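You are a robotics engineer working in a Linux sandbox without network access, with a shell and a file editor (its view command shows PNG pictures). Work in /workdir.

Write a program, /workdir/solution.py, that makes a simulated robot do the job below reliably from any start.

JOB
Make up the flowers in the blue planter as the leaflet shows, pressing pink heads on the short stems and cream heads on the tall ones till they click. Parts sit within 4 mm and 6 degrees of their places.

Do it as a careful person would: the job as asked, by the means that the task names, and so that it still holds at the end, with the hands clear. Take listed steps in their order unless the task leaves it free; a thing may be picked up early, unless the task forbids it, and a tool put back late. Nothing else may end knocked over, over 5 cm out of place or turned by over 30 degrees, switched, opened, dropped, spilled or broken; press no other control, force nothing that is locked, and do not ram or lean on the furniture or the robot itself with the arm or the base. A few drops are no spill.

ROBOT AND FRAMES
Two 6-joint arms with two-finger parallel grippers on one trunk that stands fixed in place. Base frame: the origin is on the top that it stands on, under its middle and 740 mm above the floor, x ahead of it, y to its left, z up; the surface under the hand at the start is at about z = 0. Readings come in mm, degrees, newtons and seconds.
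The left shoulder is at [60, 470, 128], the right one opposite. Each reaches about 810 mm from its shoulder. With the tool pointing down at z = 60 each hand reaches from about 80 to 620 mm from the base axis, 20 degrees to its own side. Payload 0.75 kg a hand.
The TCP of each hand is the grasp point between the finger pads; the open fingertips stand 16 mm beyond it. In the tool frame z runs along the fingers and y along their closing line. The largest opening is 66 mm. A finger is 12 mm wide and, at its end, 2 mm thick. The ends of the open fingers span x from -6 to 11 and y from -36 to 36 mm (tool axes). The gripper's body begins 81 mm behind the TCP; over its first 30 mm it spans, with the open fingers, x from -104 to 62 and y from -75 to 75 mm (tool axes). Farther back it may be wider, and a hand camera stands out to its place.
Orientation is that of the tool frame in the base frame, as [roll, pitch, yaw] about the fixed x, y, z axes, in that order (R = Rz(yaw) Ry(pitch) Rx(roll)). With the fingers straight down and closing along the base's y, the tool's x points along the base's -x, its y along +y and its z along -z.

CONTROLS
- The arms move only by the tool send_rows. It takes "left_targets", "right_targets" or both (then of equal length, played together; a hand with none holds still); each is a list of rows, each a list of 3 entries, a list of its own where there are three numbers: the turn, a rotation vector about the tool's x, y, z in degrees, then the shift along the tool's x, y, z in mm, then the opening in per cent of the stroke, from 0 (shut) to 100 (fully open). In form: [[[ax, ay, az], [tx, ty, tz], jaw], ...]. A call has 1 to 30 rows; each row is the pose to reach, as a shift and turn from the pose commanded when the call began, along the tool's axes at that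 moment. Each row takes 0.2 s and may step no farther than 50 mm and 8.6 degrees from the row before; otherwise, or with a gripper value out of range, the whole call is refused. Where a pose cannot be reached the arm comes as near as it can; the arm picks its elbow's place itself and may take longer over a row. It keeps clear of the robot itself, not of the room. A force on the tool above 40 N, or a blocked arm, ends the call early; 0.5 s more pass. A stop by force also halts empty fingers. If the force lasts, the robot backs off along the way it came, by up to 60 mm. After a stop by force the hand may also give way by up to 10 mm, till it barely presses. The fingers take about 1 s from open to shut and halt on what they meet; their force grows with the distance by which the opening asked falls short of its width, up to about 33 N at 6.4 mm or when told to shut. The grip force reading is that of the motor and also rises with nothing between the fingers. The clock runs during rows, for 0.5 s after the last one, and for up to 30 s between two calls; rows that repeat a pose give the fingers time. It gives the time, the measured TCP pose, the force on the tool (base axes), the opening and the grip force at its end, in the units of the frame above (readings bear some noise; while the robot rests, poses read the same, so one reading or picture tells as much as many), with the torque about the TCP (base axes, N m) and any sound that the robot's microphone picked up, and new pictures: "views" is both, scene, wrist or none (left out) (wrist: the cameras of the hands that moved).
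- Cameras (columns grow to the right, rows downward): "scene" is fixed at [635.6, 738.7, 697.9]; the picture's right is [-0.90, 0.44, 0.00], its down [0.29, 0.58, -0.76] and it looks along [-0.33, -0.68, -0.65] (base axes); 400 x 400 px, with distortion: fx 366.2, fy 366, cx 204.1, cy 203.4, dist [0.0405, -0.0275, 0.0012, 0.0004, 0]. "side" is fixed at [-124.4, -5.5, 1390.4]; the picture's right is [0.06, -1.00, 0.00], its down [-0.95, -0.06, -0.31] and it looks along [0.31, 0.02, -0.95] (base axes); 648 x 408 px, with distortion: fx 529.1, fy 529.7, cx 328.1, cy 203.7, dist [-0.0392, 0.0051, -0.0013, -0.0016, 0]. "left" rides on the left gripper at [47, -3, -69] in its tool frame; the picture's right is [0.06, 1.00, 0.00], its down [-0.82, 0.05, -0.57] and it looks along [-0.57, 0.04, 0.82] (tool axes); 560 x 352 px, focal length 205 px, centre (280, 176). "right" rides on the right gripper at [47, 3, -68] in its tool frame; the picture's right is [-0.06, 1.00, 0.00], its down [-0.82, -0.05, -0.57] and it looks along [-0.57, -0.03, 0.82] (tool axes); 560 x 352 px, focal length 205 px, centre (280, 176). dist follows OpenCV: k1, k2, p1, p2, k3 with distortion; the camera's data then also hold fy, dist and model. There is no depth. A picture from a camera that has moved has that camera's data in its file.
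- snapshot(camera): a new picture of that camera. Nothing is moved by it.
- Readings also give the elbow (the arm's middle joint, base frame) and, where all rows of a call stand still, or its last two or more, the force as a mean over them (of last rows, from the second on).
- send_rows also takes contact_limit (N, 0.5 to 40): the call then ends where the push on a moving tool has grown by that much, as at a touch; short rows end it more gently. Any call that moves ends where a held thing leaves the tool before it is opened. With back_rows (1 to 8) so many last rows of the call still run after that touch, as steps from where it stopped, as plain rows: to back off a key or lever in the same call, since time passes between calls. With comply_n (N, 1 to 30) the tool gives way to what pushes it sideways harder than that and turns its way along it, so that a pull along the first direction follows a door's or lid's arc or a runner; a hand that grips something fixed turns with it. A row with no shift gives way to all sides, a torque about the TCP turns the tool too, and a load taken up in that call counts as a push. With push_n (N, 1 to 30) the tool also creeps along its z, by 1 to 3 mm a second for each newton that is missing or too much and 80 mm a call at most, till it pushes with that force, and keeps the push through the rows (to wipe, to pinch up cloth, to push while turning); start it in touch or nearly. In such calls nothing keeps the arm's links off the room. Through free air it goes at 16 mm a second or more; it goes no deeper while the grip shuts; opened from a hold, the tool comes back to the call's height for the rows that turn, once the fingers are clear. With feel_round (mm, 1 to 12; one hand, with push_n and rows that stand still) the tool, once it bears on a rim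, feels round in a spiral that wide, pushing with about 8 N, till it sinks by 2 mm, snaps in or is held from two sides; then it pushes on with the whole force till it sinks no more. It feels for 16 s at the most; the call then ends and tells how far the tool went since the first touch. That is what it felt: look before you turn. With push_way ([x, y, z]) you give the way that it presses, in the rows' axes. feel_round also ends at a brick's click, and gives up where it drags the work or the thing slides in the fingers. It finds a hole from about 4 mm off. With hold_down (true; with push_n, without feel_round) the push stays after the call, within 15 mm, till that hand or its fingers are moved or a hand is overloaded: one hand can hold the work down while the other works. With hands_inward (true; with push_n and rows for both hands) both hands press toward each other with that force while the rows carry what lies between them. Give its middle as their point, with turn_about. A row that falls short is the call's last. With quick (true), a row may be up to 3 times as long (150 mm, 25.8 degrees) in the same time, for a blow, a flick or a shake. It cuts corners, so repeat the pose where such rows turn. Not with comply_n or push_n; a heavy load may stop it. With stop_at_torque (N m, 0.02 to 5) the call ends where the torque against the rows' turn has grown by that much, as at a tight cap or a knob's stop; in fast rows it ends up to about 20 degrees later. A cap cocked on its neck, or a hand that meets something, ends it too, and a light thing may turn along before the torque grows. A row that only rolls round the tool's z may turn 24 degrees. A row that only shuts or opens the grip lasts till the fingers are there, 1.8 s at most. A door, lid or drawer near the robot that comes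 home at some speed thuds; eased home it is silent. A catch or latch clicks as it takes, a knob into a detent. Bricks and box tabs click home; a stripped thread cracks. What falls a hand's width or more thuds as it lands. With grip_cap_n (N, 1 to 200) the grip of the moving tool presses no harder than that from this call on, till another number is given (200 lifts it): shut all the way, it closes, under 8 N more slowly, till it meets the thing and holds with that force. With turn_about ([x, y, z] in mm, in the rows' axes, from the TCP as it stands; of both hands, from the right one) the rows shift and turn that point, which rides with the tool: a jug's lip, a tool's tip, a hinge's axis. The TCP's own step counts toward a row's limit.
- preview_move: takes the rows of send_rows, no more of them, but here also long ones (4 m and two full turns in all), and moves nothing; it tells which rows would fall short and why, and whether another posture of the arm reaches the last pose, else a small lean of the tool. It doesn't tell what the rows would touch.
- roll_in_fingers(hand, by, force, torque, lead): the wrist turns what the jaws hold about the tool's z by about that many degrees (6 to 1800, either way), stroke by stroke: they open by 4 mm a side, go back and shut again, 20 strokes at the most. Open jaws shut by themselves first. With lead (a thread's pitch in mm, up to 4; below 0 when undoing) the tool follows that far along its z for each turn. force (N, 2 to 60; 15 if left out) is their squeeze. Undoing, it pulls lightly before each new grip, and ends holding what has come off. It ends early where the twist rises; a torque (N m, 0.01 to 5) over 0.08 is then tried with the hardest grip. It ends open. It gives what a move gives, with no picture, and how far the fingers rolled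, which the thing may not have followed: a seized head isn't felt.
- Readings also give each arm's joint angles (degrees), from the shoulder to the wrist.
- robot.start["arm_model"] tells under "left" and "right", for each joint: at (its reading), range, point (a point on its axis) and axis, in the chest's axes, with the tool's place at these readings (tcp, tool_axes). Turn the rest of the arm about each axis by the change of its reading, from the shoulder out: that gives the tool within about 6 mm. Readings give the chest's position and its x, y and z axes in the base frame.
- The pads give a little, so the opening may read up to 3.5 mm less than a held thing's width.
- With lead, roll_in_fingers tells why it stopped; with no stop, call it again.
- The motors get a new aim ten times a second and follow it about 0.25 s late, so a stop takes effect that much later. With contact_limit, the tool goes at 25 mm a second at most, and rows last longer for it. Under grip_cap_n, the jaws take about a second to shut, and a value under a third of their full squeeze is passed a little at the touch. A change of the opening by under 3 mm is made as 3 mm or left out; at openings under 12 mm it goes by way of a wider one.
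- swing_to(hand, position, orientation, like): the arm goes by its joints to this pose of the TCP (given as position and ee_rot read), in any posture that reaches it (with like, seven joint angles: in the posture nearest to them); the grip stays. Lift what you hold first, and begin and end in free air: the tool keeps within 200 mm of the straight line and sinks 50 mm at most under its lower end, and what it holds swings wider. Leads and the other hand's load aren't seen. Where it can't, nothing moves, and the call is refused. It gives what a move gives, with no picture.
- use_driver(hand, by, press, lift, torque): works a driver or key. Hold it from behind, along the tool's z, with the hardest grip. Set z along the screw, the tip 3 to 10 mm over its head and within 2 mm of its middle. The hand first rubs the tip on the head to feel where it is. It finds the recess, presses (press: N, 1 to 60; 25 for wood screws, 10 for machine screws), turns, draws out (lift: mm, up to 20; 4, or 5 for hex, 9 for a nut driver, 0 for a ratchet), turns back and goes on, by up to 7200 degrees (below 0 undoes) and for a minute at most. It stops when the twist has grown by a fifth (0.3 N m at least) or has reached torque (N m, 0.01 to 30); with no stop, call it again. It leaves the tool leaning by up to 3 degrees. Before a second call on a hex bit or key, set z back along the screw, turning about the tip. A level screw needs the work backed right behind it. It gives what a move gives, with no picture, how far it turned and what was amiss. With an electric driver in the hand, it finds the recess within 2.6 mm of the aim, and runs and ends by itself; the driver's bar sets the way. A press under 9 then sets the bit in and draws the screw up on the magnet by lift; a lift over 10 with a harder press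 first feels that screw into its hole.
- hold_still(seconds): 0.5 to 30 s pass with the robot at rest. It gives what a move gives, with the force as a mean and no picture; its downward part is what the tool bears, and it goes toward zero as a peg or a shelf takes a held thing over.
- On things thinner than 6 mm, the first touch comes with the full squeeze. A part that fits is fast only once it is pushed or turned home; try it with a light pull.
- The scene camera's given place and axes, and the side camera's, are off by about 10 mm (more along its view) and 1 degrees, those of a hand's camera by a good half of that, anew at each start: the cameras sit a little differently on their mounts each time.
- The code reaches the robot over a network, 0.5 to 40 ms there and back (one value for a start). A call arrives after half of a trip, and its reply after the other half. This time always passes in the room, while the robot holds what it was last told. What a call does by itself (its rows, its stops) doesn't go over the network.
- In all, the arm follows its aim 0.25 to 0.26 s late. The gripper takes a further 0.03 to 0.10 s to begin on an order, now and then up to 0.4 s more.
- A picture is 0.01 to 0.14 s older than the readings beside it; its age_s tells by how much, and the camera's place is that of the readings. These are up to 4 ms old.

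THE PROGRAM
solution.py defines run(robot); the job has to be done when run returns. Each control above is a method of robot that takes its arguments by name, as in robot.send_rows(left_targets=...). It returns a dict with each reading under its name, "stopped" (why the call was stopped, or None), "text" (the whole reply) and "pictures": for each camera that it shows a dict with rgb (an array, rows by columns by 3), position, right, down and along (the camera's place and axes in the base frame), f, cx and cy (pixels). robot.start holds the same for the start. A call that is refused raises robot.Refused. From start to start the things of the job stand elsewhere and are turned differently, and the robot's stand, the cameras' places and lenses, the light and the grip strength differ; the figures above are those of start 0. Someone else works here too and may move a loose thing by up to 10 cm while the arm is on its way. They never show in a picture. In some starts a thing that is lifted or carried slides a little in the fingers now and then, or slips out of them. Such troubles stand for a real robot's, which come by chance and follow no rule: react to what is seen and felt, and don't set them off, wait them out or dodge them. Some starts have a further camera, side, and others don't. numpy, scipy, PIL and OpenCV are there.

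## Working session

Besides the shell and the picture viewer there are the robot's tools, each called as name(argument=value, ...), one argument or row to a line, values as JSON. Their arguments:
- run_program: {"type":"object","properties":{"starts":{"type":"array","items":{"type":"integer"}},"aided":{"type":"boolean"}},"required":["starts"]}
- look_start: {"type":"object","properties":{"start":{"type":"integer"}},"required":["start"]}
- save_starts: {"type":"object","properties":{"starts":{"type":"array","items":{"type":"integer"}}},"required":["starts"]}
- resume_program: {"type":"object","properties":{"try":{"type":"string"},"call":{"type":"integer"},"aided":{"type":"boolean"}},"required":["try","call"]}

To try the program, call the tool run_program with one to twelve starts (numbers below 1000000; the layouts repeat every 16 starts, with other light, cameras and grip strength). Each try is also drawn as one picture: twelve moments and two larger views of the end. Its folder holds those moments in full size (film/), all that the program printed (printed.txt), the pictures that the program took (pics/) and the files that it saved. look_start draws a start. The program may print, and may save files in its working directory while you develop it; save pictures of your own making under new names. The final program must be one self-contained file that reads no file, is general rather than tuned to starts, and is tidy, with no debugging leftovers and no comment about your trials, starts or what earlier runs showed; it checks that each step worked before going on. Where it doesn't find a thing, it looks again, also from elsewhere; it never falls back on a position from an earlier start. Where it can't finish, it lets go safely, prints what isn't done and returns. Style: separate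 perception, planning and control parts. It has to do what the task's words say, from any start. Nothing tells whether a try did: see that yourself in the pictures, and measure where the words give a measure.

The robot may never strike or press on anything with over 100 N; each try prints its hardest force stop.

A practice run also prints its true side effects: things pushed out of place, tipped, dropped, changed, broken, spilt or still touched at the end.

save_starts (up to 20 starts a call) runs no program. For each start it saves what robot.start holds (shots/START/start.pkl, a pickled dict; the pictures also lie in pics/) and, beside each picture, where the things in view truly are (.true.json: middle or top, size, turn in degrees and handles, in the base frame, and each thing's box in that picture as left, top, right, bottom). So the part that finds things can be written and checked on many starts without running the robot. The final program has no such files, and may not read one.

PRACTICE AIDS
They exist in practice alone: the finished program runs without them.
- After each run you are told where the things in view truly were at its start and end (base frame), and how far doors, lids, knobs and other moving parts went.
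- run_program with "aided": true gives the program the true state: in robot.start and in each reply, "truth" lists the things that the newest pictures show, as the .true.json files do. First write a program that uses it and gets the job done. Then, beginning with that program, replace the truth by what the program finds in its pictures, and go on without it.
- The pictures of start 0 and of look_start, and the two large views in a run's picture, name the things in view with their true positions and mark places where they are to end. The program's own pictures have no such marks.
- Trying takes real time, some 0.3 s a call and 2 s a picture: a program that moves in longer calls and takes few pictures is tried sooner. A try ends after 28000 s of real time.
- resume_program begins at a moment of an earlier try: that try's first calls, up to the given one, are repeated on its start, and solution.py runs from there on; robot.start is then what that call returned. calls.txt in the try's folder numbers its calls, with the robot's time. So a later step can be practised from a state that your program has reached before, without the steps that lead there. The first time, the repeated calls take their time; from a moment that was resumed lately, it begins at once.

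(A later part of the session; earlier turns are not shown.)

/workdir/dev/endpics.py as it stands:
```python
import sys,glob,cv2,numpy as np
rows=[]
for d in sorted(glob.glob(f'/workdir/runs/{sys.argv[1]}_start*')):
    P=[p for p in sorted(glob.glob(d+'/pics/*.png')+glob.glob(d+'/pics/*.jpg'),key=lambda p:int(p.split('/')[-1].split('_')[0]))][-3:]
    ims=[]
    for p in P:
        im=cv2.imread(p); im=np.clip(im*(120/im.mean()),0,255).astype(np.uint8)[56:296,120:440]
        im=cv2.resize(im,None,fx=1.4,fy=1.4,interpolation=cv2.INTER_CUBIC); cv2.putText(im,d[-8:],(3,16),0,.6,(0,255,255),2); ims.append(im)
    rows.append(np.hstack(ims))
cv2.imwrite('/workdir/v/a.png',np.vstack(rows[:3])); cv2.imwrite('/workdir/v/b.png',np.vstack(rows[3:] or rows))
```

run_program(
  starts=[90028,90029,90030,90031,90032,90033,90034,90035],
)

```text
start 90028: the program ran to its end; ended at 1686 s after 1135 calls; force stops 0; side effects: none; picture: runs/057_start90028/film.png
truly, at the start (base frame, mm): blue stoneware planter middle [185.0, -30.0, 22.0], turned -90.0 degrees; drilled oak block middle [335.0, -30.0, 25.0], turned -90.0 degrees; leaf sprig middle [418.0, 125.0, 30.0], turned -91.0 degrees; leaf sprig middle [512.0, -324.0, 26.0], turned -16.0 degrees; leaf sprig middle [223.0, -25.0, 48.0], turned 53.0 degrees; leaf sprig middle [-2.0, -194.0, 26.0], turned 101.0 degrees; short flower stem middle [308.0, -243.0, 73.0], turned -95.0 degrees; short flower stem middle [303.0, -309.0, 73.0], turned -95.0 degrees; short flower stem middle [297.0, -375.0, 73.0], turned -95.0 degrees; tall flower stem middle [368.0, -218.0, 97.0], turned -95.0 degrees; tall flower stem middle [363.0, -284.0, 97.0], turned -95.0 degrees; tall flower stem middle [357.0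, -349.0, 97.0], turned -95.0 degrees; tall flower stem middle [351.0, -414.0, 97.0], turned -95.0 degrees; pink flower head middle [92.0, 24.0, 20.0], turned 161.0 degrees; pink flower head middle [418.0, -40.0, 20.0], turned 0.0 degrees; pink flower head middle [69.0, 192.0, 20.0], turned 18.0 degrees
truly, at the end (base frame, mm): blue stoneware planter middle [185.0, -30.0, 22.0], turned -90.0 degrees; drilled oak block middle [185.0, -29.0, 33.0], turned -90.0 degrees; leaf sprig middle [169.0, -64.0, 69.0], turned -24.0 degrees; leaf sprig middle [169.0, 6.0, 69.0], turned 127.0 degrees; leaf sprig middle [169.0, -134.0, 69.0], turned 105.0 degrees; leaf sprig middle [169.0, 76.0, 69.0], turned 138.0 degrees; short flower stem middle [169.0, -99.0, 75.0], turned -45.0 degrees; short flower stem middle [169.0, -29.0, 75.0], turned -60.0 degrees; short flower stem middle [169.0, 41.0, 75.0], turned -20.0 degrees; tall flower stem middle [201.0, -134.0, 99.0], turned -71.0 degrees; tall flower stem middle [201.0, -64.0, 99.0], turned -45.0 degrees; tall flower stem middle [199.0, 7.0, 99.0], turned -45.0 degrees; tall flower stem middle [201.0, 75.0, 99.0], turned -37.0 degrees; pink flower head middle [169.0, -99.0, 153.0], turned -108.0 degrees; pink flower head middle [169.0, -29.0, 153.0], turned 30.0 degrees; pink flower head middle [169.0, 41.0, 154.0], turned 35.0 degrees
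sprig: the sprig is not where it was
cream head: the cream head has slipped in the fingers
The arrangement is made up.

start 90029: the program ran to its end; ended at 1645 s after 1043 calls; force stops 0; side effects: none; picture: runs/057_start90029/film.png
truly, at the start (base frame, mm): blue stoneware planter middle [151.0, 160.0, 22.0], turned 171.0 degrees; drilled oak block middle [401.0, 86.0, 25.0], turned -96.0 degrees; leaf sprig middle [89.0, -117.0, 26.0], turned 17.0 degrees; leaf sprig middle [590.0, -293.0, 26.0], turned -56.0 degrees; leaf sprig middle [356.0, -99.0, 34.0], turned 117.0 degrees; leaf sprig middle [216.0, -83.0, 26.0], turned -157.0 degrees; short flower stem middle [405.0, -154.0, 73.0], turned -90.0 degrees; short flower stem middle [405.0, -220.0, 73.0], turned -90.0 degrees; short flower stem middle [405.0, -286.0, 73.0], turned -90.0 degrees; tall flower stem middle [463.0, -123.0, 97.0], turned -90.0 degrees; tall flower stem middle [463.0, -189.0, 97.0], turned -90.0 degrees; tall flower stem middle [463.0, -255.0, 97.0], turned -90.0 degrees; tall flower stem middle [463.0, -321.0, 97.0], turned -90.0 degrees; pink flower head middle [294.0, 389.0, 30.0], turned -126.0 degrees; pink flower head middle [305.0, 453.0, 30.0], turned -97.0 degrees; pink flower head middle [369.0, 330.0, 30.0], turned -110.0 degrees
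truly, at the end (base frame, mm): blue stoneware planter middle [151.0, 158.0, 22.0], turned 171.0 degrees; drilled oak block middle [152.0, 159.0, 33.0], turned -9.0 degrees; leaf sprig middle [115.0, 148.0, 69.0], turned -114.0 degrees; leaf sprig middle [184.0, 137.0, 69.0], turned -174.0 degrees; leaf sprig middle [253.0, 125.0, 69.0], turned -146.0 degrees; leaf sprig middle [45.0, 160.0, 69.0], turned -24.0 degrees; short flower stem middle [218.0, 131.0, 75.0], turned -6.0 degrees; short flower stem middle [81.0, 155.0, 75.0], turned -25.0 degrees; tall flower stem middle [258.0, 157.0, 99.0], turned -32.0 degrees; tall flower stem middle [189.0, 168.0, 99.0], turned -59.0 degrees; tall flower stem middle [120.0, 179.0, 99.0], turned -55.0 degrees; tall flower stem middle [51.0, 190.0, 99.0], turned 6.0 degrees; pink flower head middle [149.0, 143.0, 153.0], turned -149.0 degrees; pink flower head middle [81.0, 155.0, 153.0], turned -120.0 degrees; pink flower head middle [218.0, 131.0, 153.0], turned 122.0 degrees; cream flower head middle [190.0, 168.0, 200.0], turned -46.0 degrees
The arrangement is made up.

start 90030: the program ran to its end; ended at 1733 s after 1081 calls; force stops 0; side effects: none; picture: runs/057_start90030/film.png
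truly, at the start (base frame, mm): blue stoneware planter middle [235.0, 120.0, 22.0], turned -90.0 degrees; drilled oak block middle [429.0, 100.0, 25.0], turned -83.0 degrees; leaf sprig middle [537.0, -188.0, 26.0], turned 166.0 degrees; leaf sprig middle [124.0, -215.0, 26.0], turned -152.0 degrees; leaf sprig middle [286.0, -257.0, 41.0], turned -60.0 degrees; leaf sprig middle [108.0, -16.0, 26.0], turned -12.0 degrees; short flower stem middle [352.0, -129.0, 73.0], turned -90.0 degrees; short flower stem middle [352.0, -195.0, 73.0], turned -90.0 degrees; short flower stem middle [352.0, -261.0, 73.0], turned -90.0 degrees; tall flower stem middle [409.0, -98.0, 97.0], turned -90.0 degrees; tall flower stem middle [409.0, -164.0, 97.0], turned -90.0 degrees; tall flower stem middle [410.0, -230.0, 97.0], turned -90.0 degrees; tall flower stem middle [410.0, -295.0, 97.0], turned -90.0 degrees; pink flower head middle [401.0, 515.0, 20.0], turned 11.0 degrees; pink flower head middle [513.0, 404.0, 20.0], turned -142.0 degrees; pink flower head middle [331.0, 204.0, 20.0], turned -165.0 degrees
truly, at the end (base frame, mm): blue stoneware planter middle [233.0, 123.0, 22.0], turned -90.0 degrees; drilled oak block middle [233.0, 124.0, 33.0], turned -90.0 degrees; leaf sprig middle [218.0, 88.0, 69.0], turned 167.0 degrees; leaf sprig middle [217.0, 229.0, 69.0], turned 10.0 degrees; leaf sprig middle [217.0, 20.0, 69.0], turned -74.0 degrees; leaf sprig middle [217.0, 159.0, 69.0], turned 175.0 degrees; short flower stem middle [216.0, 195.0, 75.0], turned -105.0 degrees; short flower stem middle [217.0, 55.0, 75.0], turned -45.0 degrees; short flower stem middle [216.0, 125.0, 75.0], turned -11.0 degrees; tall flower stem middle [249.0, 229.0, 99.0], turned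 -93.0 degrees; tall flower stem middle [250.0, 19.0, 99.0], turned -70.0 degrees; tall flower stem middle [250.0, 89.0, 99.0], turned -58.0 degrees; tall flower stem middle [249.0, 159.0, 99.0], turned 15.0 degrees; pink flower head middle [215.0, 56.0, 153.0], turned -180.0 degrees; pink flower head middle [215.0, 126.0, 153.0], turned -152.0 degrees; pink flower head middle [214.0, 196.0, 153.0], turned -103.0 degrees
cream head: the cream head has slipped in the fingers
cream head: the cream head has slipped in the fingers
cream head: the cream head has slipped in the fingers
The arrangement is made up.

start 90031: the program ran to its end; ended at 1740 s after 1117 calls; force stops 0; side effects: none; picture: runs/057_start90031/film.png
truly, at the start (base frame, mm): blue stoneware planter middle [195.0, -115.0, 22.0], turned 105.0 degrees; drilled oak block middle [353.0, 70.0, 25.0], turned 87.0 degrees; leaf sprig middle [303.0, -259.0, 25.0], turned 6.0 degrees; leaf sprig middle [537.0, -94.0, 26.0], turned -131.0 degrees; leaf sprig middle [602.0, -305.0, 26.0], turned 11.0 degrees; leaf sprig middle [529.0, -172.0, 25.0], turned 180.0 degrees; short flower stem middle [405.0, -154.0, 73.0], turned -90.0 degrees; short flower stem middle [405.0, -220.0, 73.0], turned -90.0 degrees; short flower stem middle [405.0, -286.0, 73.0], turned -90.0 degrees; tall flower stem middle [463.0, -124.0, 97.0], turned -90.0 degrees; tall flower stem middle [463.0, -190.0, 97.0], turned -90.0 degrees; tall flower stem middle [463.0, -256.0, 97.0], turned -90.0 degrees; tall flower stem middle [463.0, -321.0, 97.0], turned -90.0 degrees; pink flower head middle [223.0, 161.0, 20.0], turned 7.0 degrees; pink flower head middle [453.0, 58.0, 20.0], turned 85.0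 degrees; pink flower head middle [190.0, 519.0, 20.0], turned -35.0 degrees
truly, at the end (base frame, mm): blue stoneware planter middle [195.0, -115.0, 22.0], turned 105.0 degrees; drilled oak block middle [195.0, -114.0, 33.0], turned 105.0 degrees; leaf sprig middle [201.0, -76.0, 69.0], turned -27.0 degrees; leaf sprig middle [183.0, -8.0, 69.0], turned -13.0 degrees; leaf sprig middle [238.0, -211.0, 69.0], turned 138.0 degrees; leaf sprig middle [219.0, -144.0, 69.0], turned 150.0 degrees; short flower stem middle [192.0, -42.0, 75.0], turned -60.0 degrees; short flower stem middle [210.0, -110.0, 75.0], turned -38.0 degrees; short flower stem middle [229.0, -177.0, 75.0], turned -68.0 degrees; tall flower stem middle [152.0, -17.0, 99.0], turned -59.0 degrees; tall flower stem middle [170.0, -84.0, 99.0], turned -40.0 degrees; tall flower stem middle [188.0, -152.0, 99.0], turned -51.0 degrees; tall flower stem middle [207.0, -220.0, 99.0], turned -57.0 degrees; pink flower head middle [192.0, -42.0, 153.0], turned -72.0 degrees; pink flower head middle [229.0, -177.0, 153.0], turned 86.0 degrees; pink flower head middle [210.0, -110.0, 153.0], turned 39.0 degrees
pink head: the pink head is not where it was
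cream head: the cream head missed its stem
The arrangement is made up.

start 90032: the program ran to its end; ended at 1774 s after 1079 calls; force stops 0; side effects: none; picture: runs/057_start90032/film.png
truly, at the start (base frame, mm): blue stoneware planter middle [212.0, 35.0, 22.0], turned -92.0 degrees; drilled oak block middle [437.0, 46.0, 25.0], turned -91.0 degrees; leaf sprig middle [250.0, -300.0, 26.0], turned 5.0 degrees; leaf sprig middle [344.0, -43.0, 26.0], turned 87.0 degrees; leaf sprig middle [541.0, -31.0, 26.0], turned -13.0 degrees; leaf sprig middle [550.0, -167.0, 26.0], turned -177.0 degrees; short flower stem middle [393.0, -172.0, 73.0], turned -86.0 degrees; short flower stem middle [398.0, -237.0, 73.0], turned -86.0 degrees; short flower stem middle [403.0, -303.0, 73.0], turned -86.0 degrees; tall flower stem middle [448.0, -137.0, 97.0], turned -86.0 degrees; tall flower stem middle [453.0, -203.0, 97.0], turned -86.0 degrees; tall flower stem middle [458.0, -268.0, 97.0], turned -86.0 degrees; tall flower stem middle [463.0, -333.0, 97.0], turned -86.0 degrees; pink flower head middle [171.0, 300.0, 20.0], turned 136.0 degrees; pink flower head middle [366.0, 465.0, 30.0], turned 89.0 degrees; pink flower head middle [433.0, 474.0, 30.0], turned 81.0 degrees
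truly, at the end (base frame, mm): blue stoneware planter middle [210.0, 34.0, 22.0], turned -92.0 degrees; drilled oak block middle [209.0, 34.0, 33.0], turned -92.0 degrees; leaf sprig middle [197.0, 139.0, 69.0], turned 103.0 degrees; leaf sprig middle [195.0, 69.0, 69.0], turned 115.0 degrees; leaf sprig middle [192.0, -1.0, 69.0], turned 52.0 degrees; leaf sprig middle [189.0, -71.0, 69.0], turned 163.0 degrees; short flower stem middle [191.0, -36.0, 75.0], turned -56.0 degrees; short flower stem middle [192.0, 35.0, 75.0], turned 13.0 degrees; short flower stem middle [196.0, 104.0, 75.0], turned -55.0 degrees; tall flower stem middle [222.0, -71.0, 99.0], turned -52.0 degrees; tall flower stem middle [224.0, -2.0, 99.0], turned -53.0 degrees; tall flower stem middle [226.0, 68.0, 99.0], turned -32.0 degrees; tall flower stem middle [227.0, 139.0, 99.0], turned -47.0 degrees; pink flower head middle [196.0, 104.0, 153.0], turned 89.0 degrees; pink flower head middle [191.0, 37.0, 153.0], turned 42.0 degrees; pink flower head middle [191.0, -36.0, 153.0], turned 34.0 degrees
short stem: the short stem did not go into its hole
cream head: the cream head is not where it was
cream head: the cream head lies otherwise than it seemed
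cream head: the cream head lies otherwise than it seemed
cream head: the cream head has slipped in the fingers
The arrangement is made up.

start 90033: the program ran to its end; ended at 1577 s after 1064 calls; force stops 0; side effects: none; picture: runs/057_start90033/film.png
truly, at the start (base frame, mm): blue stoneware planter middle [227.0, 124.0, 22.0], turned -101.0 degrees; drilled oak block middle [474.0, 70.0, 25.0], turned -112.0 degrees; leaf sprig middle [394.0, -316.0, 39.0], turned 54.0 degrees; leaf sprig middle [116.0, -206.0, 26.0], turned -99.0 degrees; leaf sprig middle [324.0, -160.0, 26.0], turned 100.0 degrees; leaf sprig middle [733.0, -204.0, 16.0], turned -90.0 degrees; short flower stem middle [458.0, -134.0, 73.0], turned -89.0 degrees; short flower stem middle [459.0, -200.0, 73.0], turned -89.0 degrees; short flower stem middle [460.0, -266.0, 73.0], turned -89.0 degrees; tall flower stem middle [515.0, -102.0, 97.0], turned -89.0 degrees; tall flower stem middle [516.0, -168.0, 97.0], turned -89.0 degrees; tall flower stem middle [517.0, -234.0, 97.0], turned -89.0 degrees; tall flower stem middle [518.0, -299.0, 97.0], turned -89.0 degrees; pink flower head middle [336.0, 120.0, 20.0], turned -105.0 degrees; pink flower head middle [237.0, 562.0, 20.0], turned 61.0 degrees; pink flower head middle [319.0, 411.0, 30.0], turned 21.0 degrees
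truly, at the end (base frame, mm): blue stoneware planter middle [228.0, 123.0, 22.0], turned -101.0 degrees; drilled oak block middle [228.0, 124.0, 33.0], turned -101.0 degrees; leaf sprig middle [205.0, 93.0, 69.0], turned 125.0 degrees; leaf sprig middle [219.0, 161.0, 69.0], turned -130.0 degrees; leaf sprig middle [233.0, 230.0, 69.0], turned 165.0 degrees; leaf sprig middle [191.0, 25.0, 69.0], turned -49.0 degrees; short flower stem middle [198.0, 59.0, 75.0], turned -10.0 degrees; short flower stem middle [212.0, 127.0, 75.0], turned -23.0 degrees; short flower stem middle [226.0, 195.0, 75.0], turned -86.0 degrees; tall flower stem middle [263.0, 223.0, 99.0], turned -83.0 degrees; tall flower stem middle [223.0, 18.0, 99.0], turned -46.0 degrees; tall flower stem middle [236.0, 88.0, 99.0], turned -35.0 degrees; tall flower stem middle [251.0, 155.0, 99.0], turned -54.0 degrees; pink flower head middle [198.0, 59.0, 153.0], turned -26.0 degrees; pink flower head middle [226.0, 195.0, 153.0], turned 4.0 degrees; pink flower head middle [212.0, 127.0, 153.0], turned -20.0 degrees
pink head: the pink head missed its stem
The arrangement is made up.

start 90034: the program ran to its end; ended at 1809 s after 1221 calls; force stops 0; side effects: none; picture: runs/057_start90034/film.png
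truly, at the start (base frame, mm): blue stoneware planter middle [167.0, 45.0, 22.0], turned -87.0 degrees; drilled oak block middle [353.0, 16.0, 25.0], turned -100.0 degrees; leaf sprig middle [214.0, -149.0, 26.0], turned -129.0 degrees; leaf sprig middle [480.0, -115.0, 26.0], turned 37.0 degrees; leaf sprig middle [471.0, -235.0, 26.0], turned -176.0 degrees; leaf sprig middle [98.0, -268.0, 26.0], turned 133.0 degrees; short flower stem middle [355.0, -204.0, 73.0], turned -90.0 degrees; short flower stem middle [355.0, -270.0, 73.0], turned -90.0 degrees; short flower stem middle [355.0, -336.0, 73.0], turned -90.0 degrees; tall flower stem middle [413.0, -173.0, 97.0], turned -90.0 degrees; tall flower stem middle [413.0, -239.0, 97.0], turned -90.0 degrees; tall flower stem middle [413.0, -305.0, 97.0], turned -90.0 degrees; tall flower stem middle [413.0, -371.0, 97.0], turned -90.0 degrees; pink flower head middle [427.0, 197.0, 30.0], turned -161.0 degrees; pink flower head middle [174.0, 237.0, 20.0], turned 160.0 degrees; pink flower head middle [544.0, 297.0, 20.0], turned -82.0 degrees
truly, at the end (base frame, mm): blue stoneware planter middle [167.0, 45.0, 22.0], turned -87.0 degrees; drilled oak block middle [167.0, 46.0, 33.0], turned -87.0 degrees; leaf sprig middle [149.0, 80.0, 69.0], turned -66.0 degrees; leaf sprig middle [153.0, 10.0, 69.0], turned 157.0 degrees; leaf sprig middle [158.0, -60.0, 69.0], turned -176.0 degrees; leaf sprig middle [145.0, 150.0, 69.0], turned -118.0 degrees; short flower stem middle [156.0, -25.0, 75.0], turned -43.0 degrees; short flower stem middle [151.0, 45.0, 75.0], turned -63.0 degrees; short flower stem middle [148.0, 115.0, 75.0], turned -21.0 degrees; tall flower stem middle [188.0, -57.0, 99.0], turned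 -89.0 degrees; tall flower stem middle [185.0, 12.0, 99.0], turned -31.0 degrees; tall flower stem middle [182.0, 82.0, 99.0], turned -23.0 degrees; tall flower stem middle [177.0, 152.0, 99.0], turned 4.0 degrees; pink flower head middle [152.0, 45.0, 153.0], turned 123.0 degrees; pink flower head middle [148.0, 115.0, 153.0], turned 153.0 degrees; pink flower head middle [156.0, -25.0, 153.0], turned -131.0 degrees
pink head: the pink head missed its stem
pink head: the pink head missed its stem
pink head: the pink head missed its stem
tall stem: the tall stem did not go into its hole
cream head: the cream head missed its stem
cream head: the cream head lies otherwise than it seemed
The arrangement is made up.

start 90035: the program ran to its end; ended at 1869 s after 1169 calls; force stops 0; side effects: none; picture: runs/057_start90035/film.png
truly, at the start (base frame, mm): blue stoneware planter middle [231.0, 8.0, 22.0], turned -109.0 degrees; drilled oak block middle [466.0, 40.0, 25.0], turned 94.0 degrees; leaf sprig middle [280.0, -4.0, 34.0], turned 13.0 degrees; leaf sprig middle [164.0, -257.0, 26.0], turned -6.0 degrees; leaf sprig middle [573.0, -271.0, 26.0], turned 136.0 degrees; leaf sprig middle [318.0, -316.0, 33.0], turned -27.0 degrees; short flower stem middle [405.0, -204.0, 73.0], turned -90.0 degrees; short flower stem middle [405.0, -270.0, 73.0], turned -90.0 degrees; short flower stem middle [405.0, -336.0, 73.0], turned -90.0 degrees; tall flower stem middle [463.0, -173.0, 97.0], turned -90.0 degrees; tall flower stem middle [463.0, -239.0, 97.0], turned -90.0 degrees; tall flower stem middle [463.0, -305.0, 97.0], turned -90.0 degrees; tall flower stem middle [463.0, -371.0, 97.0], turned -90.0 degrees; pink flower head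 middle [438.0, 340.0, 30.0], turned -115.0 degrees; pink flower head middle [188.0, 243.0, 20.0], turned 20.0 degrees; pink flower head middle [614.0, 286.0, 20.0], turned -155.0 degrees
truly, at the end (base frame, mm): blue stoneware planter middle [231.0, 6.0, 22.0], turned -109.0 degrees; drilled oak block middle [231.0, 6.0, 33.0], turned 71.0 degrees; leaf sprig middle [234.0, -33.0, 69.0], turned -68.0 degrees; leaf sprig middle [211.0, -99.0, 69.0], turned 146.0 degrees; leaf sprig middle [280.0, 99.0, 69.0], turned -143.0 degrees; leaf sprig middle [256.0, 33.0, 69.0], turned 146.0 degrees; short flower stem middle [269.0, 66.0, 75.0], turned -36.0 degrees; short flower stem middle [245.0, 0.0, 75.0], turned -13.0 degrees; short flower stem middle [223.0, -66.0, 75.0], turned -73.0 degrees; tall flower stem middle [249.0, 111.0, 99.0], turned -94.0 degrees; tall flower stem middle [226.0, 46.0, 99.0], turned -65.0 degrees; tall flower stem middle [204.0, -21.0, 99.0], turned -28.0 degrees; tall flower stem middle [181.0, -87.0, 99.0], turned -36.0 degrees; pink flower head middle [245.0, 1.0, 153.0], turned -165.0 degrees; pink flower head middle [223.0, -66.0, 153.0], turned 16.0 degrees; pink flower head middle [269.0, 66.0, 153.0], turned -158.0 degrees
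sprig: the sprig is not to be seen in the fingers
tall stem: the tall stem has slipped in the fingers
tall stem: the tall stem has slipped in the fingers
cream head: the cream head missed its stem
cream head: the cream head is not where it was
cream head: the cream head lies otherwise than it seemed
The arrangement is made up.
```

```bash
cd /workdir/dev && python endpics.py 057
```

```text
(no output)
```

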